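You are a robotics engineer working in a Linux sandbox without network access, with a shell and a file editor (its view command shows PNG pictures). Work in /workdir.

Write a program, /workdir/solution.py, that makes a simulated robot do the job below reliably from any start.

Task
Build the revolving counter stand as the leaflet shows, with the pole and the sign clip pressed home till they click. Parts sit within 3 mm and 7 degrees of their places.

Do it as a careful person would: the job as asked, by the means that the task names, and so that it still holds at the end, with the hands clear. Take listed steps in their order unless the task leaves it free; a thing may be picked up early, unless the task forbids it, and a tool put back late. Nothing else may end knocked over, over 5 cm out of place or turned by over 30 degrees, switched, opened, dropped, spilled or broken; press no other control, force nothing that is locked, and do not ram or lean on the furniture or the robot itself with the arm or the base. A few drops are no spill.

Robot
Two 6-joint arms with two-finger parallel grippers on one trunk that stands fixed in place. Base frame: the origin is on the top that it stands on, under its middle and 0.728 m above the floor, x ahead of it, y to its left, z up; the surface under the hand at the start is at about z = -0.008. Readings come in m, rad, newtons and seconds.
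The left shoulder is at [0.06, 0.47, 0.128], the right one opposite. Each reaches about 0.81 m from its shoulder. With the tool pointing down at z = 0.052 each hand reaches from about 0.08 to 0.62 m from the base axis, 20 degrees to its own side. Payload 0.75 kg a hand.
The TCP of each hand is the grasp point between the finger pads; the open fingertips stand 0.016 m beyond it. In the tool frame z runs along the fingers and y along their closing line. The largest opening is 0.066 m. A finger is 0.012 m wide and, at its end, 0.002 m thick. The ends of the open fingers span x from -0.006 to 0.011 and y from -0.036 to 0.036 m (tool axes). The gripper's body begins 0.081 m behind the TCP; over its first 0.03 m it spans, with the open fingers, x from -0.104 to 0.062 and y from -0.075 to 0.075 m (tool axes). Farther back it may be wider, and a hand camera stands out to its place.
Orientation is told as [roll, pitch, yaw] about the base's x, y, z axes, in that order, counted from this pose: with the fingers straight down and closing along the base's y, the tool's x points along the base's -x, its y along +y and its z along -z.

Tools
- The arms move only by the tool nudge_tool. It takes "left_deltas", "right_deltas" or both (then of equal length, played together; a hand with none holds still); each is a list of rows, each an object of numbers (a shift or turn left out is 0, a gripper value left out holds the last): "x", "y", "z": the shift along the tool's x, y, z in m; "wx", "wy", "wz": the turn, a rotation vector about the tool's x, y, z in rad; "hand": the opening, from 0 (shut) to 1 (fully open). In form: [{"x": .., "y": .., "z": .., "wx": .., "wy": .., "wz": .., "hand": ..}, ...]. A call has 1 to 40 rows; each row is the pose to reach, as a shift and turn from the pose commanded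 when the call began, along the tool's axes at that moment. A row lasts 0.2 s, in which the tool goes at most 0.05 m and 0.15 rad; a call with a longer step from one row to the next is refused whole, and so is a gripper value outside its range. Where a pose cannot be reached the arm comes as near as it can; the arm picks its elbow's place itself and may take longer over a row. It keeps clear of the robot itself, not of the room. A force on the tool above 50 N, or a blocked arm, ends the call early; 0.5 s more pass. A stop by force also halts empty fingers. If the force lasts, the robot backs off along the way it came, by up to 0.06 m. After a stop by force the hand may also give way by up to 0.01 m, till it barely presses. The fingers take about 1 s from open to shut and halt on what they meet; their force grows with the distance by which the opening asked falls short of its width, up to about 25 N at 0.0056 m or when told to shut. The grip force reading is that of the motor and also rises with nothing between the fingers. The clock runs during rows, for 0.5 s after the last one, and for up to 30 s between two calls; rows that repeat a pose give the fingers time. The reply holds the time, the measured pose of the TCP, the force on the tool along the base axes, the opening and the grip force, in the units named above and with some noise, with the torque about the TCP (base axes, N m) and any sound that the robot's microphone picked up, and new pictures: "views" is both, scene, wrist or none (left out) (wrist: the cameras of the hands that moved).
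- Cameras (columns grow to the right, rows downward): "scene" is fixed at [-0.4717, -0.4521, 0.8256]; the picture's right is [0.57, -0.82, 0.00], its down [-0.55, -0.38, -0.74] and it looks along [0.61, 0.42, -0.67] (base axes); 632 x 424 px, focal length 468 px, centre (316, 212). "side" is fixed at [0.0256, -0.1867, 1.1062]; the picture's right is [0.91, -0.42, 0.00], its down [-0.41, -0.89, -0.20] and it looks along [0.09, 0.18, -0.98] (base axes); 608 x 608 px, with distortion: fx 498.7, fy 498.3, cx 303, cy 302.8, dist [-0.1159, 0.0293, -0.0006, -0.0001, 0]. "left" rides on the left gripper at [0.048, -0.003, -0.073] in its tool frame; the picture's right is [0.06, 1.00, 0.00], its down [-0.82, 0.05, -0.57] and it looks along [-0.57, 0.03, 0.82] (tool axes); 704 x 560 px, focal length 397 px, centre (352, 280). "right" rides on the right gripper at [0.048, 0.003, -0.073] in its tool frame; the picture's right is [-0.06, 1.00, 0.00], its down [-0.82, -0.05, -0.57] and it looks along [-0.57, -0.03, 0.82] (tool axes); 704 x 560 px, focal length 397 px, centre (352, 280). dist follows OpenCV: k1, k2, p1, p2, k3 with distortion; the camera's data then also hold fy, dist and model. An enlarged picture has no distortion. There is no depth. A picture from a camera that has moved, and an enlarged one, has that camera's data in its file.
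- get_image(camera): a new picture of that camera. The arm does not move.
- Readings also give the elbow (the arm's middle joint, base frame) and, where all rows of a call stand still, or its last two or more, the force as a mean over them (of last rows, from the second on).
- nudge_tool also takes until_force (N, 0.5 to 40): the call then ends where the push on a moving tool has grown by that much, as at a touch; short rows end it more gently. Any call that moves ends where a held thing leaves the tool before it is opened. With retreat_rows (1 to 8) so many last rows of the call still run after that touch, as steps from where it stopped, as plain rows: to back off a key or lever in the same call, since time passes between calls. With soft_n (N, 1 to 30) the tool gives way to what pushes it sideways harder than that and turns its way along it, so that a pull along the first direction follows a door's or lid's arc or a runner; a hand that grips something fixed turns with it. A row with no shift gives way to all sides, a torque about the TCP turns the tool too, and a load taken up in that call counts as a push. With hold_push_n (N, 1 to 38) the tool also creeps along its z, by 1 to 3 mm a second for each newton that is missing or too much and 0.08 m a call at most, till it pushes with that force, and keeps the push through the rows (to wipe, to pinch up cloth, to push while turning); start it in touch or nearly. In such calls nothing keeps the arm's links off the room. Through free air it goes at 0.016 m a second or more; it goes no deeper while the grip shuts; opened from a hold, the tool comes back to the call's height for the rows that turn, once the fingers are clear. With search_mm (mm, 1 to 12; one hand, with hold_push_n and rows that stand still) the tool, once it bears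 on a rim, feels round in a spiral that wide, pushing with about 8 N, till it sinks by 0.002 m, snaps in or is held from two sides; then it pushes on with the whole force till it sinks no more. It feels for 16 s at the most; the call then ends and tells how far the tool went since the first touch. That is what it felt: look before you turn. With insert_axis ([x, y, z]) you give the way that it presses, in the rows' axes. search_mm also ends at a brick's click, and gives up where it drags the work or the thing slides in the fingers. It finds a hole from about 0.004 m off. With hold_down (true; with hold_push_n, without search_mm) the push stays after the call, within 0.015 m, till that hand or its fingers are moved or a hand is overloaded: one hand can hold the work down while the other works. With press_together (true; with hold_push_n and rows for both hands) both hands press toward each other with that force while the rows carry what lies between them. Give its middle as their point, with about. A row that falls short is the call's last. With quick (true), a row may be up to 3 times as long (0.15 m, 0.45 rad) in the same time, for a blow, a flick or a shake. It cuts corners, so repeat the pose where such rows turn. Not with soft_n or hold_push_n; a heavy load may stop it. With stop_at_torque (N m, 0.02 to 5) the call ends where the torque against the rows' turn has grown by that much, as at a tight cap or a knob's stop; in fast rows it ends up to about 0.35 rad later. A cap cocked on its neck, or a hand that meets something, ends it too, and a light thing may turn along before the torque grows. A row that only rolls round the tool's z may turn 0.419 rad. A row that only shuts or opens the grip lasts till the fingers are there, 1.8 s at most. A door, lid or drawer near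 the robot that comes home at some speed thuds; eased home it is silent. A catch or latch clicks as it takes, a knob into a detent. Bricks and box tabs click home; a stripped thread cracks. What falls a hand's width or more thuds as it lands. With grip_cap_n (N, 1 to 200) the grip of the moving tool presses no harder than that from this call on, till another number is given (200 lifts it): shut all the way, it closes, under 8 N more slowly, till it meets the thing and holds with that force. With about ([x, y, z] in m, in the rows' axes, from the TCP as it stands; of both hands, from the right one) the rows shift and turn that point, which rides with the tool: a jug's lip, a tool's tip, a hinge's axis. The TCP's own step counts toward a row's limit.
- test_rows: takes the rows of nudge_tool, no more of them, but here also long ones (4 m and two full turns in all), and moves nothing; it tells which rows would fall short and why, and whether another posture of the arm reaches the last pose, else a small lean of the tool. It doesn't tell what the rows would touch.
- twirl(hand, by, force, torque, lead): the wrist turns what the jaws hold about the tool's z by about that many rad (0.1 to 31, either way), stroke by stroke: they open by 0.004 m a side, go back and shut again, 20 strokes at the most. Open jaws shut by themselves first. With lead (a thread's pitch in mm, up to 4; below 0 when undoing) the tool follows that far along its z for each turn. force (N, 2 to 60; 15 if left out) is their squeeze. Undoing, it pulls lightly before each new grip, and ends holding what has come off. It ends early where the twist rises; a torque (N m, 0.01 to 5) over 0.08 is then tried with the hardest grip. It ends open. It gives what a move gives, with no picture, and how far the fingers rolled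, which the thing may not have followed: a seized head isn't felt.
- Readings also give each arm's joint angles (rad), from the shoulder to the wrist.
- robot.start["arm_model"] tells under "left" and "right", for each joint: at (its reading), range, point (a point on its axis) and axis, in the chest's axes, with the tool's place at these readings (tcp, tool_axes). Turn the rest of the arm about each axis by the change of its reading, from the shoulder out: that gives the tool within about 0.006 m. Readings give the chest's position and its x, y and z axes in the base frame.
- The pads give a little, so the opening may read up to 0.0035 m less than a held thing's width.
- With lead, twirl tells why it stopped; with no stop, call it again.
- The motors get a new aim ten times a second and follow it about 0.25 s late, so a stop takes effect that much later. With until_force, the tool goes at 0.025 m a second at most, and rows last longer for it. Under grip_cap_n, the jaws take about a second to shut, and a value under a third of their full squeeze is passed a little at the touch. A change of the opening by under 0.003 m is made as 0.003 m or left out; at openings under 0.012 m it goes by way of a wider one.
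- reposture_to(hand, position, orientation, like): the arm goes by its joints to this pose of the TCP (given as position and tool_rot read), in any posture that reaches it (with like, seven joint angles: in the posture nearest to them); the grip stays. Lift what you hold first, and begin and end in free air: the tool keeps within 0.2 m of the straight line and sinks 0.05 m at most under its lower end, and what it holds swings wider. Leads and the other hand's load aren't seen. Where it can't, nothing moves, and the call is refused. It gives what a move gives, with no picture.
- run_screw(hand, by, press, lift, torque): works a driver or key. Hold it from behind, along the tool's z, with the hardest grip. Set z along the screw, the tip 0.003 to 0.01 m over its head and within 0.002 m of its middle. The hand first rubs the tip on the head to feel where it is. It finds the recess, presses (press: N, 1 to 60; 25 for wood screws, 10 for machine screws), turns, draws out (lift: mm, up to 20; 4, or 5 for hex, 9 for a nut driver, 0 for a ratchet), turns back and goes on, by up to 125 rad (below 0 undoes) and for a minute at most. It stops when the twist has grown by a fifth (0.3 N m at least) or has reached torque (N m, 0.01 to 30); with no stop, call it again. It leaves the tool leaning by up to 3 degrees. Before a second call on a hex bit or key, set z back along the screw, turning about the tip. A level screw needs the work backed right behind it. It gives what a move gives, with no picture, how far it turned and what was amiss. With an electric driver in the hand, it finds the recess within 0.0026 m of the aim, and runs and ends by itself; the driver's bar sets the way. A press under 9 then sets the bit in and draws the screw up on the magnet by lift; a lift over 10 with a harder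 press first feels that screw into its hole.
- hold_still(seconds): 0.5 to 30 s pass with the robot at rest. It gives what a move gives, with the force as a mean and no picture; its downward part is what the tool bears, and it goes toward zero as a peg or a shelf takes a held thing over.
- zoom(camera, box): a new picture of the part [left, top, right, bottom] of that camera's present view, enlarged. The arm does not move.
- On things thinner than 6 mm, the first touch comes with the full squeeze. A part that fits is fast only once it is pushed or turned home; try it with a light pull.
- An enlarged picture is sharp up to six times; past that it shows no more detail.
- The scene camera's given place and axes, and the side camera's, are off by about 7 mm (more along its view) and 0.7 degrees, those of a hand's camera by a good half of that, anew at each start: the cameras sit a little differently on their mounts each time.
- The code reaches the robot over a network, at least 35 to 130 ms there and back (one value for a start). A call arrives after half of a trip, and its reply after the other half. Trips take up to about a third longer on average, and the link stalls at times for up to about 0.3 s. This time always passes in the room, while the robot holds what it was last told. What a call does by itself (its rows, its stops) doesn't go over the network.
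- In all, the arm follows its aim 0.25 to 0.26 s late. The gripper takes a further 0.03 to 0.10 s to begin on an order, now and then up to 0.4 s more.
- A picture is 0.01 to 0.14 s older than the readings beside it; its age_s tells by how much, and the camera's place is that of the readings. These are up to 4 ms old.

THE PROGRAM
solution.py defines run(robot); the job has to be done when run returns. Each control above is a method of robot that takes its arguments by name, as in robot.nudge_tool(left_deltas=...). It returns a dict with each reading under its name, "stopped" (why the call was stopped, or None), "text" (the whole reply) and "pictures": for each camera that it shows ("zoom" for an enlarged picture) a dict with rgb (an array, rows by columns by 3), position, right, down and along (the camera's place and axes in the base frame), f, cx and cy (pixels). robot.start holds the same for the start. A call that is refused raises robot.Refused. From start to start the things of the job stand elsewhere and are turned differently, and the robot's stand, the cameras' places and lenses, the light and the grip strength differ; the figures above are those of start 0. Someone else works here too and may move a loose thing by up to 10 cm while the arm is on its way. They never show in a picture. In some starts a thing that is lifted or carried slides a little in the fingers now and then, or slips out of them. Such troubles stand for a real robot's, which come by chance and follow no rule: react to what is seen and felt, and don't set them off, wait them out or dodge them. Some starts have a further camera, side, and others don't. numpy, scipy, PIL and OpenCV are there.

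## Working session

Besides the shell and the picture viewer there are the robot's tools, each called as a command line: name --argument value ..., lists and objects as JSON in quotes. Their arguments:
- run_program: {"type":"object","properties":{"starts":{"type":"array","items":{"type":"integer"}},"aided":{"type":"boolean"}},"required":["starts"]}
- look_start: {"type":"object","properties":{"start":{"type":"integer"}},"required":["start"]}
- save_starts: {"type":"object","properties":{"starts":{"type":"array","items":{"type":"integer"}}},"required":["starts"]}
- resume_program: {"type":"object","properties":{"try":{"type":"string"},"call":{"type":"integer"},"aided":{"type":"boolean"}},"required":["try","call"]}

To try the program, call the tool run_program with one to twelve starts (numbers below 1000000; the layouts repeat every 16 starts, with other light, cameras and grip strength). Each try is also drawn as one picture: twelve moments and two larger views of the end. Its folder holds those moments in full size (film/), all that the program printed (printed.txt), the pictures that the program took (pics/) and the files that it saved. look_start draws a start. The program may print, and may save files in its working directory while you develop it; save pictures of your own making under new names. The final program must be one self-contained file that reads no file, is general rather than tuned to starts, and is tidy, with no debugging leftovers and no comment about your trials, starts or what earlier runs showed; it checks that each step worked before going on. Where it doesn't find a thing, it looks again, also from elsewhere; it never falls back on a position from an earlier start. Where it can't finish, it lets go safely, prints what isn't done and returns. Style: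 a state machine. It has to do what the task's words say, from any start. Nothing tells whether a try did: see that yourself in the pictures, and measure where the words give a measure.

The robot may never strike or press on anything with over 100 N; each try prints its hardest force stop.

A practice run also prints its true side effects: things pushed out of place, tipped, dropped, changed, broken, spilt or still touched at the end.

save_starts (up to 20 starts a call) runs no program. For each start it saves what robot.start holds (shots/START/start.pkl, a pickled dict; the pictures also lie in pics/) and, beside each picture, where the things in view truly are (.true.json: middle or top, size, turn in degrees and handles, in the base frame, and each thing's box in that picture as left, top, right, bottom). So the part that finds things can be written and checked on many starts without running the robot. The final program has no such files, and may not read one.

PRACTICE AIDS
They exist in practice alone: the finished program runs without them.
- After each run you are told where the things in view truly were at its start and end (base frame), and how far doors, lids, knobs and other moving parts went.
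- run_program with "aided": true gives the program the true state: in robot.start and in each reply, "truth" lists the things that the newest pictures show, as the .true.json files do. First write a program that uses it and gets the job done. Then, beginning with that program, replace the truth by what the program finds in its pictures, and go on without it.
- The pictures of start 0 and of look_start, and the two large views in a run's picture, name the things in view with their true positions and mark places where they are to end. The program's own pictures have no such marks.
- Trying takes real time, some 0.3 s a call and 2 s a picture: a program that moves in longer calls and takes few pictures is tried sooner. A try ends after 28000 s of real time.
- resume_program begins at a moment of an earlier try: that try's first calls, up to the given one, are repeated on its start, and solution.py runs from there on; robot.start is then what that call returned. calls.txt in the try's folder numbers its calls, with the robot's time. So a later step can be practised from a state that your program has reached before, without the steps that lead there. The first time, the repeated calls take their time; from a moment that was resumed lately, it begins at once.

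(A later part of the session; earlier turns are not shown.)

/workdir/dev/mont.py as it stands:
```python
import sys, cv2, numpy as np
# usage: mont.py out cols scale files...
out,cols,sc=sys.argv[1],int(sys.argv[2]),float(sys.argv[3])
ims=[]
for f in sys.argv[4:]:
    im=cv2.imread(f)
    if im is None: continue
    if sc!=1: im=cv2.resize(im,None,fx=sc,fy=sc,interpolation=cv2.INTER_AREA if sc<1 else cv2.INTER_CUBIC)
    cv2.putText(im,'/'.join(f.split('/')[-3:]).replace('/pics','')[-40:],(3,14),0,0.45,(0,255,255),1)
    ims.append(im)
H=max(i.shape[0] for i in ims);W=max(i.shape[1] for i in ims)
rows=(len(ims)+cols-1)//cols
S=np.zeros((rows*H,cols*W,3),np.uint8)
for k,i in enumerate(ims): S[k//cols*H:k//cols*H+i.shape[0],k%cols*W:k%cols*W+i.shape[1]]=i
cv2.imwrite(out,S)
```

```bash
cd /workdir/dev; cat src/s65_scene.py; cat debug.py; cat lg.sh sm.py build.py
```

```text
# ---------------------------------------------------------------- the scene: looking, finding, obstacles

ORIGIN = np.eye(4)
MAST = [bar((0.005, 0, 0.05), (-0.22, 0, 0.8), 0.027), lump(ORIGIN, (0, 0, 0.06), (0.02, 0.02, 0.03), 0.018),
        lump(ORIGIN, (0, 0, 0.01), (0.025, 0.025, 0.012), 0.028), lump(ORIGIN, (0, 0, 0.04), (0.01, 0.01, 0), 0.04)]
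ARM_BASE = (((-0.05, 0, -0.13), (0.16, 0.105, 0.004), 0.002), ((-0.04, 0, -0.105), (0.08, 0.04, 0.012), 0.028),
            ((0, 0, -0.104), (0.035, 0.035, 0.02), 0.072), ((0, 0, -0.02), (0, 0, 0), 0.048))
UNSEEN_HEIGHT = 0.285
LEAFLET_WIDTH, LEAFLET_LENGTH, LEAFLET_LEAN = 0.42, 0.297, 26 * DEG


def rest(height, lean=0.0, wobble=(0.1, 0.1)):
    """A way to rest: the pose over the table, and by how many degrees it may lean about the two level axes."""
    return frame(rot(EY * lean * DEG), EZ * height * MM), wobble


RESTS = {FOOT: [rest(0)], BLOCK: [rest(0)], RING: [rest(0)], HUB: [rest(0)], CLIP: [rest(0)],
         HOOK: [rest(25, 3, (0.7, 1))], CARD: [rest(5, 0, (2.5, 0.2))]}
HOLDERS = {HOOK: ((-19, -24, -25), (19, 24, -0.5)), CARD: ((-64, -14, -5), (64, 14, 12))}


class Scene:
    """The arms, the cameras and the things, as far as they are known."""

    def __init__(self, link):
        self.belief = Belief()
        self.arms = [Arm(link, side, self.belief) for side in ("left", "right")]
        self.onlooker = Camera(self.belief, link, "scene", None, (7, 7, 15), 0.7)
        self.table = Node(self.belief, None, None, upright((0, 0, -0.005)), spread((0, 0, 6), 0))
        self.things, self.holders, self.leaflet, self.paper = [], {}, [], []
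        for arm in self.arms:
            self.sight_fingers(arm, arm.camera.lens)

    def known(self):
        return [thing for thing in self.things if not any(node.lost for node in thing.lineage())]

    def of(self, kind):
        return [thing for thing in self.known() if thing.kind is kind]

    def other(self, arm):
        return self.arms[arm is self.arms[0]]

    # obstacles

    def space(self, arm, opening, skip=(), sink=0.0):
        """What the arm, with what it holds, must keep clear of; it may come nearer to the table by sink."""
        obstacles, scale = MAST + self.leaflet, self.belief.scale
        for each in self.arms:
            obstacles += [lump(upright(each.chain.shoulder), *part) for part in ARM_BASE]
        other = self.other(arm)
        _, elbow, wrist, _ = other.chain.links(other.posture)
        obstacles += [bar(other.chain.shoulder, elbow, 0.05), bar(elbow, wrist, 0.045),
                      lump(other.pose, (0, 0, -0.16), (0, 0, 0.04), 0.045),
                      lump(other.pose, (-0.021, 0, -0.105), (0.07, 0.06, 0.012), 0.016),
                      lump(other.pose, (0, 0, -0.036), (0.008, other.opening / 2 + 0.012, 0.04), 0.014)]
        for thing in self.things:
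            if thing not in skip and thing.parent is not arm and not thing.lost:
                obstacles += [lump(thing.pose, centre * scale, half * scale, radius)
                              for centre, half, radius in thing.kind.bulk]
        for owner, pose in self.holders.items():
            if owner not in skip:
                low, high = np.array(HOLDERS[owner.kind]) * MM * scale
                obstacles.append(lump(pose, (low + high) / 2, (high - low) / 2, 0.0))
        balls = hand_balls(opening)
        if arm.held:
            balls = np.vstack([balls, load_balls(arm.held.kind, arm.held.local, scale)])
        return Space(arm.chain, balls, obstacles, self.table.pose[2, 3] - sink if self.leaflet else UNSEEN_HEIGHT)

    def hands(self, camera):
        """The grippers as solids in the camera's frame."""
        return [solid for arm in self.arms
                for solid in moved_solids(finger_shape(arm.opening).screens, inv(camera.pose) @ arm.pose)]

    def screens(self, camera, pose, kind, thing=None):
        """The solids that may hide a thing at this pose in the camera's frame."""
        scale, back, solids = self.belief.scale, inv(camera.pose), self.hands(camera)
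        spot = apply(pose, kind.mark * scale)
        for other in self.known():
            centre = apply(back @ other.pose, other.kind.mark * scale)
            nearest = spot * np.clip(centre @ spot / (spot @ spot), 0, 1)
            if other is not thing and np.linalg.norm(centre - nearest) < 0.6 * (kind.size + other.kind.size):
                solids += moved_solids(other.kind.shape.solids, back @ other.pose, scale)
        holders = [(back @ place, *HOLDERS[owner.kind]) for owner, place in self.holders.items()]
        if thing is None and kind in HOLDERS and (camera.pose @ pose)[2, 2] > 0.9:
            holders.append((pose, *HOLDERS[kind]))
        for place, low, high in holders:
            holder = Shape()
            holder.block(low, high)
            solids += moved_solids(holder.solids, place, scale)
        return solids

    # looking at what is known

    def sight_fingers(self, arm, view):
        guess, slope = self.belief.expected(arm, arm.camera, 1.0)
        cov = slope @ self.belief.cov @ slope.T + spread(0.3, 0.1)
        fit = locate(view, finger_shape(arm.opening), guess, 1.0, cov)
        if fit.share > 0.6:
            self.belief.update(arm, arm.camera, fit)

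    def sight(self, camera, view, thing, stirs=(0, 1, 3), least=0.5, elsewhere=()):
        """Fit a thing where it is expected; tells whether it was seen.

        It is also tried so many times its slack from there, and at other poses on its parent, which count only
        where they fit clearly better.
        """
        belief, scale, expected = self.belief, self.belief.scale, thing.local
        best = None
        for local, stir in [(expected, stir) for stir in stirs] + [(local, 3) for local in elsewhere]:
            thing.local = local
            guess, slope = belief.expected(thing, camera, scale)
            stirring = thing.lineage() if local is expected else [thing]
            cov = slope @ belief.cov @ slope.T + spread(0.3, 0.2)
            cov += sum(slope[:, node.slot] @ node.slack @ slope[:, node.slot].T for node in stirring) * stir ** 2
            fit = locate(view, thing.kind.shape, guess, scale, cov, self.screens(camera, guess, thing.kind, thing))
            merit = fit.share - 0.03 * stir - 0.06 * (local is not expected)
            if fit.count >= 20 and merit > (best[0] + 0.02 if best else least):
                best = merit, fit, local, stir
            if best and best[1].share > 0.8:
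                break
        thing.local, before = expected, belief.cov.copy()
        if not best:
            return False
        _, fit, thing.local, stir = best
        if thing.local is not expected:
            thing.loosen(5)
        if belief.surprise(thing, camera, fit) > 3:
            for node in thing.lineage():
                node.loosen(max(stir, stirs[-1] / 3))
        if belief.surprise(thing, camera, fit) > 4.5:
            thing.local, belief.cov = expected, before
            return False
        self.learn(camera, thing, fit)
        return True

    def learn(self, camera, thing, fit):
        self.belief.update(thing, camera, fit)
        for owner in self.known():
            if owner.kind in HOLDERS and owner.parent is self.table and owner.local[2, 2] > 0.9:
                self.holders[owner] = upright(owner.pose[:3, 3], heading(owner.pose[:3, 0]))

    def look(self, camera, things, point=None, radius=1.0, **options):
        """Take one picture of the things; returns those that were seen in it."""
        view = camera.picture(point, radius)
        return [thing for thing in things if self.sight(camera, view, thing, **options)]

    # finding what is not known

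    def patches(self, camera, view):
        """Maps of the picture: what lies open on the table near the hand, bare table, and the fit of each paint."""
        pixels = np.stack(np.meshgrid(*(np.arange(2, size, 4) for size in view.size)), -1)
        rays, eye = view.ray(pixels).reshape(-1, 3), camera.pose
        rays *= np.minimum((self.table.pose[2, 3] - eye[2, 3]) / np.minimum(rays @ eye[2, :3], -1e-6), 2)[:, None]
        spots = apply(eye, rays)
        clear = ~hidden(rays, np.zeros(3), self.hands(camera))
        near = clear & (spots[:, 0] > -0.14) & (np.linalg.norm(rays, axis=1) < 0.62)
        middle = clear & (np.abs(spots[:, 0] - 0.16) < 0.18) & (np.abs(spots[:, 1]) < 0.36)
        clear, near, middle = (cv2.resize(mask.reshape(pixels.shape[:2]).astype(np.uint8), tuple(view.size),
                                          interpolation=cv2.INTER_NEAREST) > 0 for mask in (clear, near, middle))
        level = np.log(view.smooth + 8)
        hue = level[..., [0, 2]] - level[..., 1:2]
        green = middle & (hue.max(2) < 0.03) & (np.abs(hue.mean(2) + 0.22) < 0.16) & (level[..., 1] > 4.2)
        hue -= np.median(hue[green], 0) if green.any() else -0.2
        bare = (np.linalg.norm(hue, axis=2) < 0.07) & clear
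        sums = cv2.GaussianBlur(np.dstack([level[::4, ::4, 1], np.ones(bare[::4, ::4].shape)]) * bare[::4, ::4, None],
                                (0, 0), 9)
        shine = level[..., 1] - cv2.resize((sums[..., 0] + 5e-4) / (sums[..., 1] + 1e-4), tuple(view.size))
        paints = colour_fit(view.smooth)
        grey = ramp(hue.mean(2), 0.04, 0.1) * ramp(-np.abs(hue - 0.18).max(2), -0.3, -0.22)
        paints[..., WHITE] = grey * ramp(shine + hue.mean(2), 0.1, 0.35)
        paints[..., DARK] = grey * ramp(-shine, 0.05, 0.45)
        paints[..., PLAIN] = grey * ramp(shine, -0.5, -0.2)
        return clear, near, bare, paints

    def guesses(self, eye, view, kind, pixels):
        """The poses, best first, in which the kind's edges fit a patch of its colour."""
        scale, ranked = self.belief.scale, []
        ray = eye[:3, :3] @ view.ray(pixels.mean(0))
        shrink = maps = None
        for lie, wobble in RESTS[kind]:
            period = kind.period if abs(lie[2, 2]) > 0.9 else 2 * np.pi
            for yaw in np.arange(0, period + 1e-6, 12 * DEG if kind.size > 0.08 else 18 * DEG):
                pose = upright(self.table.pose[:3, 3], yaw) @ frame(lie[:3, :3], lie[:3, 3] * scale)
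                mark = apply(pose, kind.mark * scale)
                depth = (mark[2] - eye[2, 3]) / min(ray[2], -1e-6)
                span = kind.size * scale / depth * view.focal[0]
                if not 0.25 * span < np.ptp(pixels, axis=0).max() < 2.2 * span:
                    continue
                pose = shifted(pose, eye[:3, 3] + ray * depth - mark)
                trace = Trace(view, kind.shape, inv(eye) @ pose, scale)
                if len(trace.index) < 20:
                    continue
                if maps is None:
                    shrink = max(1.0, span / 36)
                    maps = edge_maps(view, shrink)
                shifts = np.stack(np.meshgrid(np.arange(-7, 8), np.arange(-7, 8)), -1).reshape(-1, 1, 2) * shrink
                chosen = np.unique(np.linspace(0, len(trace.index) - 1, 100).astype(int))
                scores = overlay_score(trace, chosen, trace.pixels[chosen] + shifts, maps, shrink)
                moved = eye[:3, :3] @ view.ray(pixels.mean(0) + shifts[np.argmax(scores), 0])
                pose = shifted(pose, moved * depth * ray[2] / moved[2] - ray * depth)
                ranked.append((scores.max(), pose, wobble))
        return sorted(ranked, key=lambda entry: -entry[0])

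    def overlap(self, view, kind, fit, patch, bare):
        """How much of a patch the fitted shape spans, times how little bare table shows where the shape should be."""
        outline = Trace(view, kind.shape, fit.pose, fit.scale).pixels
        hull = cv2.convexHull(outline.round().astype(np.int32))
        span = cv2.polylines(cv2.fillConvexPoly(np.zeros(patch.shape, np.uint8), hull, 1), [hull], True, 1, 5) > 0
        pixels = np.argwhere(span)[::1 + span.sum() // 2000, ::-1]
        inside = pixels[hidden(view.ray(pixels), np.zeros(3), moved_solids(kind.shape.solids, fit.pose, fit.scale))]
        return span[patch].mean() * (1 - bare[inside[:, 1], inside[:, 0]].sum() / (len(inside) + 1))

    def detect(self, camera, view, maps, kind):
        """Look for things of a kind that rest on the table; returns (fit, pose, wobble), best first."""
        eye, found = camera.pose, []
        clear, near, bare, paints = maps
        brink = cv2.erode(np.uint8(clear), np.ones((5, 5), np.uint8), borderValue=0) == 0
        for strictness in (0.3, 0.7):
            mask = np.uint8((paints[..., kind.paint] > strictness) & clear)
            _, labels, stats, _ = cv2.connectedComponentsWithStats(mask)
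            for label in 1 + np.flatnonzero(stats[1:, 4] > 60):
                patch = labels == label
                if near[patch].mean() < 0.9 or brink[patch].mean() > 0.01:
                    continue
                if any(entry[1][patch].mean() > 0.5 for entry in found):
                    continue
                for score, pose, wobble in self.guesses(eye, view, kind, np.argwhere(patch)[:, ::-1])[:2]:
                    if score < 0.25 or self.crowded(pose, kind):
                        continue
                    guess = inv(eye) @ pose
                    cov = turned_spread(spread(40 * kind.size, (3, 3, 6)), eye[:3, :3].T)
                    cov[:3, :3] += np.outer(guess[:3, 3], guess[:3, 3]) * (self.belief.cov[0, 0] + 0.02 ** 2)
                    fit = locate(view, kind.shape, guess, self.belief.scale, cov, self.screens(camera, guess, kind))
                    if fit.share > (0.8 if kind is HOOK else 0.7) and fit.count > 0.55 * fit.unhidden:
                        merit = fit.share * self.overlap(view, kind, fit, patch, bare)
                        if merit > 0.55:
                            found.append((merit, patch, fit, pose, wobble))
        return [entry[2:] for entry in sorted(found, key=lambda entry: -entry[0])]

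    def resting(self, pose, kind, wobble):
        """The attachment of a thing that rests on the table at about this pose."""
        turns = kind.period > 0 or abs(pose[2, 2]) < 0.9
        lift = 3 if kind is BLOCK else 1.5 if max(wobble) > 0.1 else 0.15
        axes = rot(EZ * heading(pose[:3, 0]))
        return (self.table, inv(self.table.pose) @ pose,
                turned_spread(spread((50, 50, lift), (*wobble, 10 * turns)), axes),
                turned_spread(spread((2, 2, 0.1 * lift), (wobble[0] / 3, wobble[1] / 3, 3 * turns)), axes))

    def crowded(self, pose, kind):
        offsets = [apply(thing.pose, thing.kind.mark) - apply(pose, kind.mark) for thing in self.known()]
        return any(np.linalg.norm(offset * [1, 1, 0.4]) < 0.028 for offset in offsets)

    def admit(self, camera, kind, fit, attachment):
        """Take a find for a thing that was lost, or else for a new one."""
        thing = next((each for each in self.things if each.kind is kind and each.lost), None)
        if not thing:
            thing = Node(self.belief, kind, *attachment)
            self.things.append(thing)
        thing.attach(*attachment)
        thing.lost = self.belief.surprise(thing, camera, fit) > 4.5
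        if not thing.lost:
            self.learn(camera, thing, fit)

    def take_stock(self, camera, counts):
        """Sight all that is known in a wide picture, and add what is still missing of the counts per kind."""
        view = camera.picture()
        for thing in sorted(self.known(), key=lambda each: -each.kind.size):
            if thing.parent is self.table and np.linalg.norm(gap(thing.pose, camera.pose)[:3]) < 0.58:
                self.sight(camera, view, thing, (0.5,), 0.6)
        maps = self.patches(camera, view)
        for kind, count in counts.items():
            for fit, pose, wobble in self.detect(camera, view, maps, kind) if len(self.of(kind)) < count else []:
                if len(self.of(kind)) < count and not self.crowded(pose, kind):
                    self.admit(camera, kind, fit, self.resting(pose, kind, wobble))
        if self.of(BLOCK) and not any(thing.kind is POLE for thing in self.things):
            self.things.append(Node(self.belief, POLE, self.of(BLOCK)[0], upright(EZ * 5 * MM),
                                    spread((1, 1, 3), (0.7, 0.7, 0)), spread(0.5, (0.3, 0.3, 0))))
        if not self.leaflet:
            clear, _, bare, paints = maps
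            self.paper.append((view, inv(camera.pose), clear * (paints[..., PLAIN] - bare)))

    def place_leaflet(self):
        """Find the leaning board of the leaflet: paper just inside its edges, bare table just outside."""
        along, up = np.linspace(-0.47, 0.47, 16), np.linspace(0.05, 0.6, 6)
        rim = np.array([(u, 0, 0, 1) for u in along] + [(s / 2, v, -s, 0) for s in (-1, 1) for v in up])
        random = np.random.default_rng(3)
        tries = random.uniform([0.2, -0.55, -0.7, 1], [0.6, 0.2, 0.7, 1], (12000, 4))
        for band in (0.025, 0.018, 0.012, 0.008, 0.005):
            scores = np.zeros(len(tries))
            for side in (1, -1):
                across = rim[:, 0] * LEAFLET_WIDTH * tries[:, 3:] + side * band * rim[:, 2]
                rise = rim[:, 1] * LEAFLET_LENGTH + side * band * rim[:, 3]
                back = np.where(rise > 0, rise * np.sin(LEAFLET_LEAN), rise)
                cos, sin = np.cos(tries[:, 2:3]), np.sin(tries[:, 2:3])
                height = self.table.pose[2, 3] + np.maximum(rise, 0) * np.cos(LEAFLET_LEAN)
                points = np.stack(np.broadcast_arrays(tries[:, :1] + back * cos - across * sin,
                                                      tries[:, 1:2] + back * sin + across * cos, height), -1)
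                for view, camera, paper in self.paper:
                    pixels = view.project(apply(camera, points))
                    columns, rows = np.moveaxis(np.clip(pixels, 0, view.size - 1).astype(int), -1, 0)
                    scores += side * np.sum(paper[rows, columns] * view.holds(pixels), 1)
            best = tries[np.argsort(-scores)[:40]]
            tries = np.repeat(best, 60, 0) + random.standard_normal((2400, 4)) * band * [0.5, 1, 3, 2]
            tries[:, 3] = np.clip(tries[:, 3], 0.9, 1.1)
        x, y, yaw, size = best[:10].mean(0)
        board = upright((x, y, self.table.pose[2, 3]), yaw) @ frame(rot(EY * LEAFLET_LEAN))
        half = np.array([0.1, LEAFLET_WIDTH * size / 2 + 0.01, LEAFLET_LENGTH * size / 2 + 0.005])
        self.leaflet = [lump(board, half * [1, 0, 1], half, 0.004)]


# ================================================================ DEV LAYER
import pickle, time, traceback, sys
np.set_printoptions(precision=4, suppress=True, linewidth=220)
import os
DEV = dict(verbose=os.environ.get('V'), fits=[], seen=[], n=0, log=[], truth=None, out=None, calls=0, scene=None, sights=[], moves=[], t0=time.time())
def say(*a):
    if DEV['out'] is None: DEV['out'] = open('log.txt', 'w')
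    print('[%3d]' % DEV['calls'], *a, file=DEV['out'], flush=True)
def mm(v): return np.round(np.asarray(v) * 1e3, 1)
def dg(v): return np.round(np.degrees(v), 1)
class Spy:
    def __init__(self, robot): self.robot, self.start, self.Refused = robot, robot.start, robot.Refused
    def __getattr__(self, name):
        def call(**kw):
            r = getattr(self.robot, name)(**kw); DEV['calls'] += 1
            if r.get('truth'):
                DEV['truth'] = r['truth']; names = {e['name'] for e in r['truth']}
                DEV['seen'] = [e for e in DEV['seen'] if e['name'] not in names or (e['name'] == 'display hook' and min(np.linalg.norm(np.subtract(e['centre'], f['centre'])) for f in r['truth']) > 0.02)] + list(r['truth'])
            keep = dict(r)
            keep['pictures'] = {k: {**p, 'rgb': cv2.imencode('.png', p['rgb'])[1]} for k, p in r.get('pictures', {}).items()}
            DEV['log'].append((name, kw, keep))
            if r.get('heard'): say('HEARD', r['heard'])
            if 'out of reach' in r['text']: say('SHORT', [l[:200] for l in r['text'].splitlines() if 'out of reach' in l])
            if r.get('stopped'): say('STOPPED', r['stopped'])
            for line in r['text'].splitlines():
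                if not line.startswith(('time', 'left', 'right', 'chest', 'heard', 'stopped')) and name == 'nudge_tool' and line.strip(): say('TEXT', line[:200])
            return r
        return call
def paint(view, shape, pose, scale, screens, im, col):
    t = Trace(view, shape, pose, scale, screens)
    for u in t.pixels: cv2.circle(im, (int(u[0] * 16), int(u[1] * 16)), 16, col, -1, cv2.LINE_AA, 4)
    return t
_locate = locate
def locate(view, shape, guess, scale, cov, screens=()):
    fit = _locate(view, shape, guess, scale, cov, screens); DEV['fit'] = (fit, guess, screens); DEV['view'] = view
    if not hasattr(view, 'png'): view.png = cv2.imencode('.png', view.rgb)[1]
    if not hasattr(view, 'im'):
        DEV['n'] += 1; view.im = view.rgb[..., ::-1].copy(); view.name = 'v%03d.jpg' % DEV['n']
    fit.shape, fit.screens, fit.view = shape, screens, view; DEV['fits'].append(fit)
    return fit
def show(fit):
    view, shape, scale, screens = fit.view, fit.shape, fit.scale, fit.screens
    t = paint(view, shape, fit.pose, scale, screens, view.im, (0, 255, 255) if fit.share > 0.7 else (255, 255, 0) if fit.share > 0.5 else (255, 0, 255))
    if len(t.pixels): cv2.putText(view.im, '%.2f' % fit.share, tuple(int(v) for v in t.pixels.max(0)), 0, 0.45, (255, 255, 255), 1)
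    cv2.imwrite(view.name, view.im, [cv2.IMWRITE_JPEG_QUALITY, 92])
_update = Belief.update
def update(self, node, camera, fit):
    show(fit); s = self.surprise(node, camera, fit); ref = camera.parent or DEV['scene'].table; before = inv(ref.pose) @ node.pose
    if node.kind: DEV['sights'].append(dict(n=DEV['n'], kind=node.kind.name, pose=fit.pose, scale=fit.scale, screens=fit.screens, png=fit.view.png, f=fit.view.focal, c=fit.view.centre, held=node.parent is camera.parent))
    _update(self, node, camera, fit); after = inv(ref.pose) @ node.pose; e = gap(after, before)
    say('   v%03d' % DEV['n'], camera.name[0], (node.kind.name if node.kind else 'fingers').ljust(12), 'share %.2f n %3d surprise %.1f' % (fit.share, fit.count, s), 'moved', mm(e[:3]), dg(e[3:]), 'off', versus(node) if node.kind else '', 's %.4f' % self.scale)
Belief.update = update
_sight = Scene.sight
def sight(self, cam, view, thing, *a, **k):
    DEV['fits'] = []; ok = _sight(self, cam, view, thing, *a, **k); fit = max(DEV['fits'], key=lambda f: f.share)
    if len(DEV['fits']) > 1 and np.ptp([f.share for f in DEV['fits']]) > 0.05: say('      shares', [round(float(f.share), 2) for f in DEV['fits']])
    if not ok: show(fit)
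    if not ok and fit.count: say('   v%03d' % DEV['n'], cam.name[0], thing.kind.name, 'NOT SEEN share %.2f n %d/%d' % (fit.share, fit.count, fit.unhidden))
    return ok
Scene.sight = sight
_overlap = Scene.overlap
def overlap(self, view, kind, fit, *a):
    o = _overlap(self, view, kind, fit, *a); DEV.get('verbose') and say('   v%03d' % DEV['n'], 'candidate', kind.name, 'share %.2f overlap %.2f' % (fit.share, o), 'px', view.project(fit.pose[:3, 3]).round()); return o
Scene.overlap = overlap
_patches = Scene.patches
def patches(self, arm, view):
    r = _patches(self, arm, view); o = (view.rgb[..., ::-1] * 0.35).astype(np.uint8); o[r[2]] = (0, 90, 0)
    for k, c in ((DARK, (120, 0, 0)), (WOOD, (0, 110, 160)), (WHITE, (255, 255, 255)), (RED, (0, 0, 255)), (YELLOW, (0, 255, 255))): o[(r[3][..., k] > 0.3) & r[0]] = c
    o[~r[1]] //= 2
    if not hasattr(view, 'im'): DEV['n'] += 1; view.im = view.rgb[..., ::-1].copy(); view.name = 'v%03d.jpg' % DEV['n']
    cv2.imwrite('p' + view.name[1:], o); return r
Scene.patches = patches
_settle = Arm.settle
def settle(self, goal, point, tolerance, *a, **k):
    c = DEV['calls']; m0 = self.miss(goal, point); r = _settle(self, goal, point, tolerance, *a, **k); m = self.miss(goal, point)
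    say('   settle', DEV['calls'] - c, 'from', mm(m0[:3]), 'to', mm(m[:3]), dg(m[3:])); return r
Arm.settle = settle
_learn = Arm.learn
def learn(self, way, before):
    DEV['moves'].append((self.side, way.copy(), before, self.motors, self.command, self.chain.weight_torque(self.motors), self.lag(self.motors, way))); _learn(self, way, before)
Arm.learn = learn
def traced(name):
    f = getattr(Job, name)
    def g(self, *a, **k):
        DEV['job'] = self; say('==', name, self.part.kind.name if self.part else '')
        return f(self, *a, **k)
    setattr(Job, name, g)
for name in 'turn_hub approach grasp lift carry enter lower press release check finish recover find give_up'.split():
    if hasattr(Job, name): traced(name)
_nudge = Arm.nudge
def nudge(self, goal, point, tolerance, push=0.0, free=True):
    m0 = self.miss(goal, point); _nudge(self, goal, point, tolerance, push, free); m = self.miss(goal, point)
    if not free: say('   nudge', push or '', 'to', mm(m[:3]), dg(m[3:]), 'h', mm(DEV['job'].height()), 'F', self.force.round())
Arm.nudge = nudge
_fingers = Arm.fingers
def fingers(self, opening): _fingers(self, opening); say('   fingers', mm(opening), '->', mm(self.opening))
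Arm.fingers = fingers
_glide = Arm.glide
def glide(self, goal, *a, **k): _glide(self, goal, *a, **k); m = self.miss(goal, FINGERTIP); say('   glide miss', mm(m[:3]), dg(m[3:]), 'F', self.force)
Arm.glide = glide
_init = Scene.__init__
def init(self, robot): DEV['scene'] = self; _init(self, robot)
Scene.__init__ = init
def report():
    sc = DEV['scene']
    say('scale %.4f +- %.4f table' % (sc.belief.scale, np.sqrt(sc.belief.cov[0, 0])), mm(sc.table.pose[2, 3]))
    for a in sc.arms: say(a.side, 'offsets', dg(a.terms[0]), 'flex', mm(a.terms[1]), 'learned', mm(a.learned[1]), mm(a.learned[2]))
    for t in sc.things: say(t.kind.name.ljust(12), mm(t.pose[:3, 3]), 'yaw', dg(heading(t.pose[:3, 0])), 'tilt', dg(t.pose[:2, 2]), 'off', versus(t))
    for ax, c, h, r in sc.leaflet:
        foot = c - ax @ (h * [1, 0, 1]); e = [e for e in DEV['seen'] if e['name'] == 'leaflet']
        if e:
            e = e[0]; n = flat(e['yaw'] * DEG + np.pi / 2); t = e['centre'] - n * e['size'][1] / 2
            say('leaflet off', mm([(foot - t) @ n, (foot - t) @ np.cross(EZ, n)]), 'dyaw', dg(heading(ax[:, 0]) - heading(n)), 'dwidth', mm(2 * h[1] - 0.02 - e['size'][0]))
NAMES = {'foot': ('cast stand foot', 25, 0), 'bearing ring': ('bearing ring', 6, 0), 'hub': ('hook hub', 13, 0), 'hook': ('display hook', 1.6, 42.3), 'sign card': ('sign card', 32.9, 0),
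         'pole': ('stand pole', 125, 0), 'sign clip': ('sign clip', 18.6, 0), "pole's block": ('stand pole', 130, 0)}
def versus(t):
    name, z, x = NAMES[t.kind.name]; c = apply(t.pose, np.array([x, 0, z]) * MM * t.belief.scale)
    d = [c - e['centre'] for e in DEV['seen'] if e['name'] == name]
    return mm(min(d, key=np.linalg.norm)) if d else None
_print = print
def print(*a, **k):
    if 'file' in k: return _print(*a, **k)
    say('PRINT', *a); _print(('[%d] ' % DEV['calls'] + ' '.join(map(str, a)))[:130])
_run = run
def run(robot):
    try: _run(Spy(robot))
    except Exception: say(traceback.format_exc()); print(traceback.format_exc().splitlines()[-1][:150])
    report(); say('real %.0f s, cpu %.0f s' % (time.time() - DEV['t0'], time.process_time()))
    pickle.dump(DEV['sights'], open('sights.pkl', 'wb'))
    if not DEV.get('replay'): pickle.dump((robot.start, DEV['log'], DEV['moves']), open('rec.pkl', 'wb'))
# lg.sh RUN FROMCALL [TOCALL]
f=$(ls -d /workdir/runs/$1*|head -1)/log.txt
awk -v a=$2 -v b=${3:-99999} '{ if (match($0,/^\[ *[0-9]+\]/)) {n=substr($0,2,RLENGTH-2)+0; if (n>=a && n<=b) print} else if ($0 ~ /Setback|Error|line [0-9]+, in/ ) print }' $f | sed 's/  */ /g; s/\[ /[/g; s/ \]/]/g; s/surprise/sur/; s/share //' | cut -c1-170
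"""sm.py RUN : one-line verdicts from the last truths in the records"""
import sys,glob,pickle,re,numpy as np
for d in sorted(glob.glob(f'/workdir/runs/{sys.argv[1]}*'),key=lambda d:int(d.split('start')[1])):
    try: L=open(d+'/log.txt').read().splitlines()
    except Exception: print(d,'no log'); continue
    P=[re.sub(r'\s+',' ',l).replace('PRINT ','').replace('Setback: ','').replace('[ ','[')[:110] for l in L if 'PRINT' in l or ('HEARD' in l and 'snap' not in l)]
    tries=sum('settle' in l for l in L)
    print(d.split('/')[-1],L[-1][:5],'settles',tries,'|',' ; '.join(P)[:700])
import glob,sys,os
os.chdir(os.path.dirname(os.path.abspath(__file__)))
src=''.join(open(f).read() for f in sorted(glob.glob('src/s*.py')))
open('final.py','w').write(src)
extra=''.join(open(f).read() for f in sys.argv[1:] if f!='final')
open('../solution.py','w').write(src if 'final' in sys.argv else src+extra+open('debug.py').read())
compile(open('../solution.py').read(),'solution.py','exec'); print(len(src.splitlines()),'lines')
```

```bash
cd /workdir/dev; python3 sm.py 019; bash lg.sh 019_start8 270 | tail -90
```

```text
019_start1 [342] settles 18 | [89] the bearing ring is stuck on its way ; [284] the hook is stuck on its way ; [317] the place of the sign clip is out of reach ; [318] the place of the sign clip is out of reach ; [319] the place of the sign clip is out of reach ; [320] the place of the sign clip is out of reach ; [321] the place of the sign clip is out of reach ; [322] the place of the sign clip is out of reach ; [323] the place of the sign clip is out of reach ; [324] the place of the sign clip is out of reach ; [325] the place of the sign clip is out of reach ; [326] the place of the sign clip is out of reach ; [342] AttributeError: 'NoneType' object has no attribute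 'kind'
019_start2 [292] settles 16 | [268] the place of the sign clip is out of reach ; [269] the place of the sign clip is out of reach ; [270] the place of the sign clip is out of reach ; [271] the place of the sign clip is out of reach ; [272] the place of the sign clip is out of reach ; [273] the place of the sign clip is out of reach ; [274] the place of the sign clip is out of reach ; [275] the place of the sign clip is out of reach ; [276] the place of the sign clip is out of reach ; [277] the place of the sign clip is out of reach ; [292] AttributeError: 'NoneType' object has no attribute 'kind'
019_start3 [225] settles 8 | [105] the left arm was short of its aim ; [179] a pose is out of the right arm's reach ; [184] a pose is out of the right arm's reach ; [189] a pose is out of the right arm's reach ; [194] a pose is out of the right arm's reach ; [199] a pose is out of the right arm's reach ; [204] a pose is out of the right arm's reach ; [209] a pose is out of the right arm's reach ; [214] a pose is out of the right arm's reach ; [219] a pose is out of the right arm's reach ; [224] a pose is out of the right arm's reach ; [225] Not fitted: hook, hook, hook, sign clip, sign card
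019_start4 [328] settles 18 | [293] the right arm was short of its aim ; [328] The stand is built.
019_start5 [323] settles 18 | [323] The stand is built.
019_start6 [212] settles 10 | [175] a pose is out of the right arm's reach ; [179] a pose is out of the right arm's reach ; [183] a pose is out of the right arm's reach ; [187] a pose is out of the right arm's reach ; [191] a pose is out of the right arm's reach ; [195] a pose is out of the right arm's reach ; [199] a pose is out of the right arm's reach ; [203] a pose is out of the right arm's reach ; [207] a pose is out of the right arm's reach ; [211] a pose is out of the right arm's reach ; [212] Not fitted: hook, hook, hook, sign clip, sign card
019_start7 [326] settles 15 | [116] the hub is stuck on its way ; [271] the sign clip is not where it was ; [277] the sign clip is not where it was ; [283] the sign clip is not where it was ; [289] the sign clip is not where it was ; [295] the sign clip is not where it was ; [301] the sign clip is not where it was ; [307] the sign clip is not where it was ; [313] the sign clip is not where it was ; [319] the sign clip is not where it was ; [325] the sign clip is not where it was ; [326] Not fitted: sign clip, sign card
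019_start8 [333] settles 19 | [333] The stand is built.
[277] settle 3 from [2. 0.1 -6.6] to [0.1 -0. -0.3] [0.1 -0.1 -0.1]
[278] nudge to [0.1 -0.2 -0.5] [0.2 -0.1 -0.1] h 16.4 F [4. 14. 10.]
[279] nudge to [0.2 0.7 -1.5] [0.3 -0.2 -0.1] h 13.9 F [5. 22. 13.]
[280] nudge to [0.2 0.8 -3.9] [0.2 -0.1 -0.1] h 13.9 F [0. 1. 1.]
[281] nudge to [0.1 0.2 -3.7] [0.1 -0.1 -0.1] h 13.6 F [2. 10. 9.]
[283] v081 r pole 0.86 n 24 sur 0.3 moved [-0.1 -0.1 0.] [0. -0. -0.] off [-6.8 2. -1.1] s 1.0384
[283] v081 r sign clip 0.88 n 166 sur 0.4 moved [-0. -0. 0.] [0. -0. -0.] off [-7.4 1.2 -2.] s 1.0384
[284] settle 1 from [0.4 0.6 -4.9] to [0.7 -0.7 0.8] [-0.2 0. -0.4]
[285] nudge to [-0.2 -0.7 -1.1] [0.2 -0.1 -0.3] h 15.9 F [2. 7. 5.]
[286] nudge to [-0.1 -0.2 -1.6] [0.4 -0.1 0.] h 13.5 F [4. 16. 7.]
[287] nudge to [0.2 -0.1 -2.8] [0.3 -0.1 0.1] h 12.2 F [6. 20. 13.]
[288] nudge to [0.3 -0.1 -1.8] [0.3 -0. -0.1] h 10.1 F [5. 21. 12.]
[289] nudge to [0.7 0.1 -3.3] [0.2 0. -0.4] h 9.4 F [3. 10. 4.]
[290] nudge to [0.3 -0.1 -1.2] [0.2 -0.4 -0.4] h 6.6 F [-0. 2. 0.]
[290] == lower sign clip
[291] nudge to [0.6 0.1 -2.] [0.3 -0.5 -0.6] h 4.6 F [5. 21. 11.]
[292] nudge to [0.8 0.5 -3.] [0.4 0.1 -0.4] h 3.6 F [6. 22. 12.]
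[293] nudge to [0.6 0.9 -3.] [0. -0.1 -0.4] h 2.6 F [3. 22. 11.]
[294] v082 r sign clip 0.87 n 167 sur 0.6 moved [-0. -0. 0.] [0. 0. 0.] off [-7.5 1.4 -1.] s 1.0384
[294] == press sign clip
[295] nudge 8 to [0.3 0.2 -0.8] [-0.1 0. -0.5] h 1.3 F [3. 10. 24.]
[296] HEARD snap
[296] nudge 14 to [0.6 0.7 -1.2] [0. -0. -0.5] h 0.5 F [-2. -6. 14.]
[296] == release sign clip
[298] fingers 29.4 -> 29.3
[299] glide miss [1. -1. 0.8] [-0. -0.1 0.1] F [-3.7 -19.6 -16.4]
[299] == check sign clip
[300] v083 r sign clip 0.85 n 185 sur 0.6 moved [0.2 0.2 -0.5] [-0.4 0.2 -0.3] off [-7.1 1. -2.3] s 1.0384
[300] == approach sign card
[302] v084 r sign card 0.78 n 86 sur 2.7 moved [1.4 0.5 1.] [-1.7 -0.4 1.1] off [-2.1 0.9 0.2] s 1.0385
[302] == grasp sign card
[303] glide miss [0.1 0.4 0.] [0. 0.1 0.2] F [0.7 -1.9 5.9]
[304] v085 r sign card 0.95 n 40 sur 1.0 moved [-0.7 0.1 1.4] [-0.1 -0. 0.1] off [-1.9 2.3 -0.1] s 1.0384
[305] glide miss [1.1 -1.1 0.3] [-0.1 -0.1 0.] F [2.3 -2.1 6.1]
[305] settle 0 from [1.1 -1.1 0.3] to [1.1 -1.1 0.3] [-0.1 -0.1 0.]
[306] fingers 0.0 -> 1.5
[306] == lift sign card
[307] glide miss [0.8 0.4 1.9] [0.6 -0. 0.1] F [0.9 -0.4 -10.9]
[308] v086 r sign card 0.82 n 46 sur 3.9 moved [13.7 0.1 8.] [-0.5 11.2 0.3] off [-1. 7.2 -15.9] s 1.0382
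[308] shares [0.71, 0.7, 0.82]
[309] glide miss [0.8 -0. 0.5] [0.1 0. 0.5] F [1.5 -0.3 -9.1]
[310] v087 r sign card 0.82 n 99 sur 1.3 moved [-1.8 -1.1 0.9] [0.9 -2. 0.2] off [-0.5 8. -14.1] s 1.0382
[310] == carry sign card
[312] v088 r sign card 0.87 n 45 sur 1.6 moved [0.5 -0.1 0.5] [-0. 0.5 0.] off [-1.1 14.8 -14.] s 1.0382
[313] v089 r sign clip 0.67 n 46 sur 0.7 moved [-0.5 -0.5 -0.4] [0. -0.1 -0.1] off [-6.8 0.9 -2.1] s 1.0382
[313] shares [0.67, 0.67, 0.78]
[313] v089 r sign card 0.93 n 76 sur 0.8 moved [0.1 0. -0.3] [-0.1 0.1 0.] off [-1.4 14.7 -14.3] s 1.0382
[313] shares [0.77, 0.77, 0.93]
[315] glide miss [1.1 -1.6 1.] [0.4 -0.1 -0.2] F [2.7 12.2 6.2]
[315] == enter sign card
[316] v091 r sign clip 0.84 n 108 sur 2.2 moved [-1.4 0.7 -0.3] [-0.1 0. -0.1] off [-7.3 1. -1.8] s 1.0380
[316] v091 r sign card 0.88 n 78 sur 1.1 moved [-0.5 0.1 -0.2] [-0.1 -0.6 -0.1] off [-1.9 14.6 -14.4] s 1.0380
[316] shares [0.78, 0.88]
[318] settle 1 from [0.7 -0.8 -2.9] to [0.1 0.5 0.] [0.1 0.1 -0.1]
[319] nudge to [0.1 -0. -0.4] [0. 0.2 -0.1] h 14.7 F [2. 5. 6.]
[320] nudge to [0.1 -0.2 -1.3] [-0.1 0.2 -0.1] h 12.0 F [1. 5. 7.]
[321] nudge to [0.4 -0.2 -1.1] [-0.1 0.2 -0.2] h 9.1 F [1. 5. 5.]
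[322] nudge to [0.8 -0.1 0.1] [0.4 -0.5 0.1] h 5.1 F [-0. -6. -3.]
[322] == lower sign card
[323] nudge to [-0.4 -0.3 -2.1] [0.3 0.2 0.2] h 3.2 F [1. 4. 7.]
[324] nudge to [-0.7 -0.5 -1.3] [0.2 0.3 0.1] h 0.5 F [2. 6. 6.]
[325] nudge to [-0.5 -0.3 -2.2] [0.2 0. 0.2] h -1.3 F [2. 4. 7.]
[326] nudge to [-0.5 -0. -1.3] [0.3 0. 0.2] h -4.0 F [2. 5. 7.]
[327] v093 r sign card 0.78 n 90 sur 1.1 moved [0.9 -0. -0.1] [0. 0.9 0.1] off [-1.7 14.2 -15.5] s 1.0380
[327] shares [0.78, 0.79, 0.83, 0.82, 0.82, 0.82, 0.81, 0.77, 0.87, 0.84, 0.87, 0.8, 0.75, 0.92, 0.93, 0.8, 0.64, 0.88, 0.72, 0.72, 0.8, 0.83, 0.81, 0.76, 0.8, 0.84]
[327] == release sign card
[329] fingers 26.6 -> 26.2
[330] glide miss [0.3 -1.4 1.9] [0.1 -0.3 0.1] F [3.8 11.1 6.1]
[330] == check sign card
[331] v094 r sign clip 0.84 n 147 sur 1.3 moved [-1. 0. 0.9] [-0.1 -0.1 -0.2] off [-7.1 1.9 -1.8] s 1.0380
[331] v094 r sign card 0.88 n 64 sur 2.2 moved [-1.2 0.1 -0.2] [0.6 0.8 -2.6] off [-4.4 11.2 -1.5] s 1.0379
[332] v095 s sign card NOT SEEN 0.28 n 40/224
[332] == finish sign card
[333] PRINT The stand is built.
[333] scale 1.0379 +- 0.0013 table -1.1
[333] left offsets [0.5 -0.5 0.1 -1.9 1.3 -0.] flex [0. 1.2 0.4 0.1 -5.3 0.] learned [0.2 3.3 -0.7 -1. -0.4 -0.6] [0.2 0.6 -3.8 1. -0.5 0.1]
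[333] right offsets [1.7 1.5 -0.8 -4.4 1.5 -0.3] flex [0. -0.7 -0.1 -3.1 2.8 0.] learned [1.7 -1.5 -1. 1. -1.2 3.3] [-1.6 -1.1 2.2 -3.8 -2.2 -0.5]
[333] foot [173. 34.7 -0.8] yaw 0.0 tilt [-0.1 -0.] off [-7.1 2.7 0.1]
[333] hook [166.3 13. 234.5] yaw -107.8 tilt [-0.2 -0.1] off [-7.2 2.2 0.1]
[333] hook [179.5 55.4 233.8] yaw 71.9 tilt [0.3 2.5] off [-7.8 1.2 -2.4]
[333] hook [194.1 27.7 234.] yaw -17.9 tilt [0.4 0.5] off [-8.1 1.1 -0.5]
[333] hook [151.9 41. 233.8] yaw 163.5 tilt [-0.4 0.6] off [-7.3 0.5 -1.]
[333] sign clip [172.8 33.7 262.] yaw 73.0 tilt [0.1 0.2] off [-7.2 1.8 -1.7]
[333] bearing ring [172.9 34. 195.3] yaw 15.0 tilt [-0.1 -0.1] off [-7.1 2. -0.5]
[333] sign card [172.9 34.3 286.3] yaw 73.5 tilt [-2.1 1.6] off [-4.4 11.2 -1.5]
[333] hub [172.9 33.9 207.4] yaw -107.8 tilt [-0. 0.7] off [-8.1 2.1 -1.1]
[333] pole's block [233.5 257.1 2.5] yaw 6.0 tilt [-0. 0.] off [53.5 225.2 -11.6]
[333] pole [172.9 34.6 18.5] yaw -15.0 tilt [-0. -0.2] off [-7.2 2.2 -0.8]
[333] leaflet off [-8.2 21.7] dyaw -1.1 dwidth -46.1
[333] real 470 s, cpu 47 s
```

```bash
cd /workdir/runs/019_start8; ls | tail -30; python3 /workdir/dev/mont.py /tmp/m.png 3 0.75 v085.jpg v086.jpg v087.jpg v089.jpg v094.jpg v095.jpg
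```

```text
v066.jpg
v067.jpg
v068.jpg
v069.jpg
v070.jpg
v071.jpg
v072.jpg
v073.jpg
v074.jpg
v075.jpg
v076.jpg
v077.jpg
v078.jpg
v079.jpg
v080.jpg
v081.jpg
v082.jpg
v083.jpg
v084.jpg
v085.jpg
v086.jpg
v087.jpg
v088.jpg
v089.jpg
v090.jpg
v091.jpg
v092.jpg
v093.jpg
v094.jpg
v095.jpg
```

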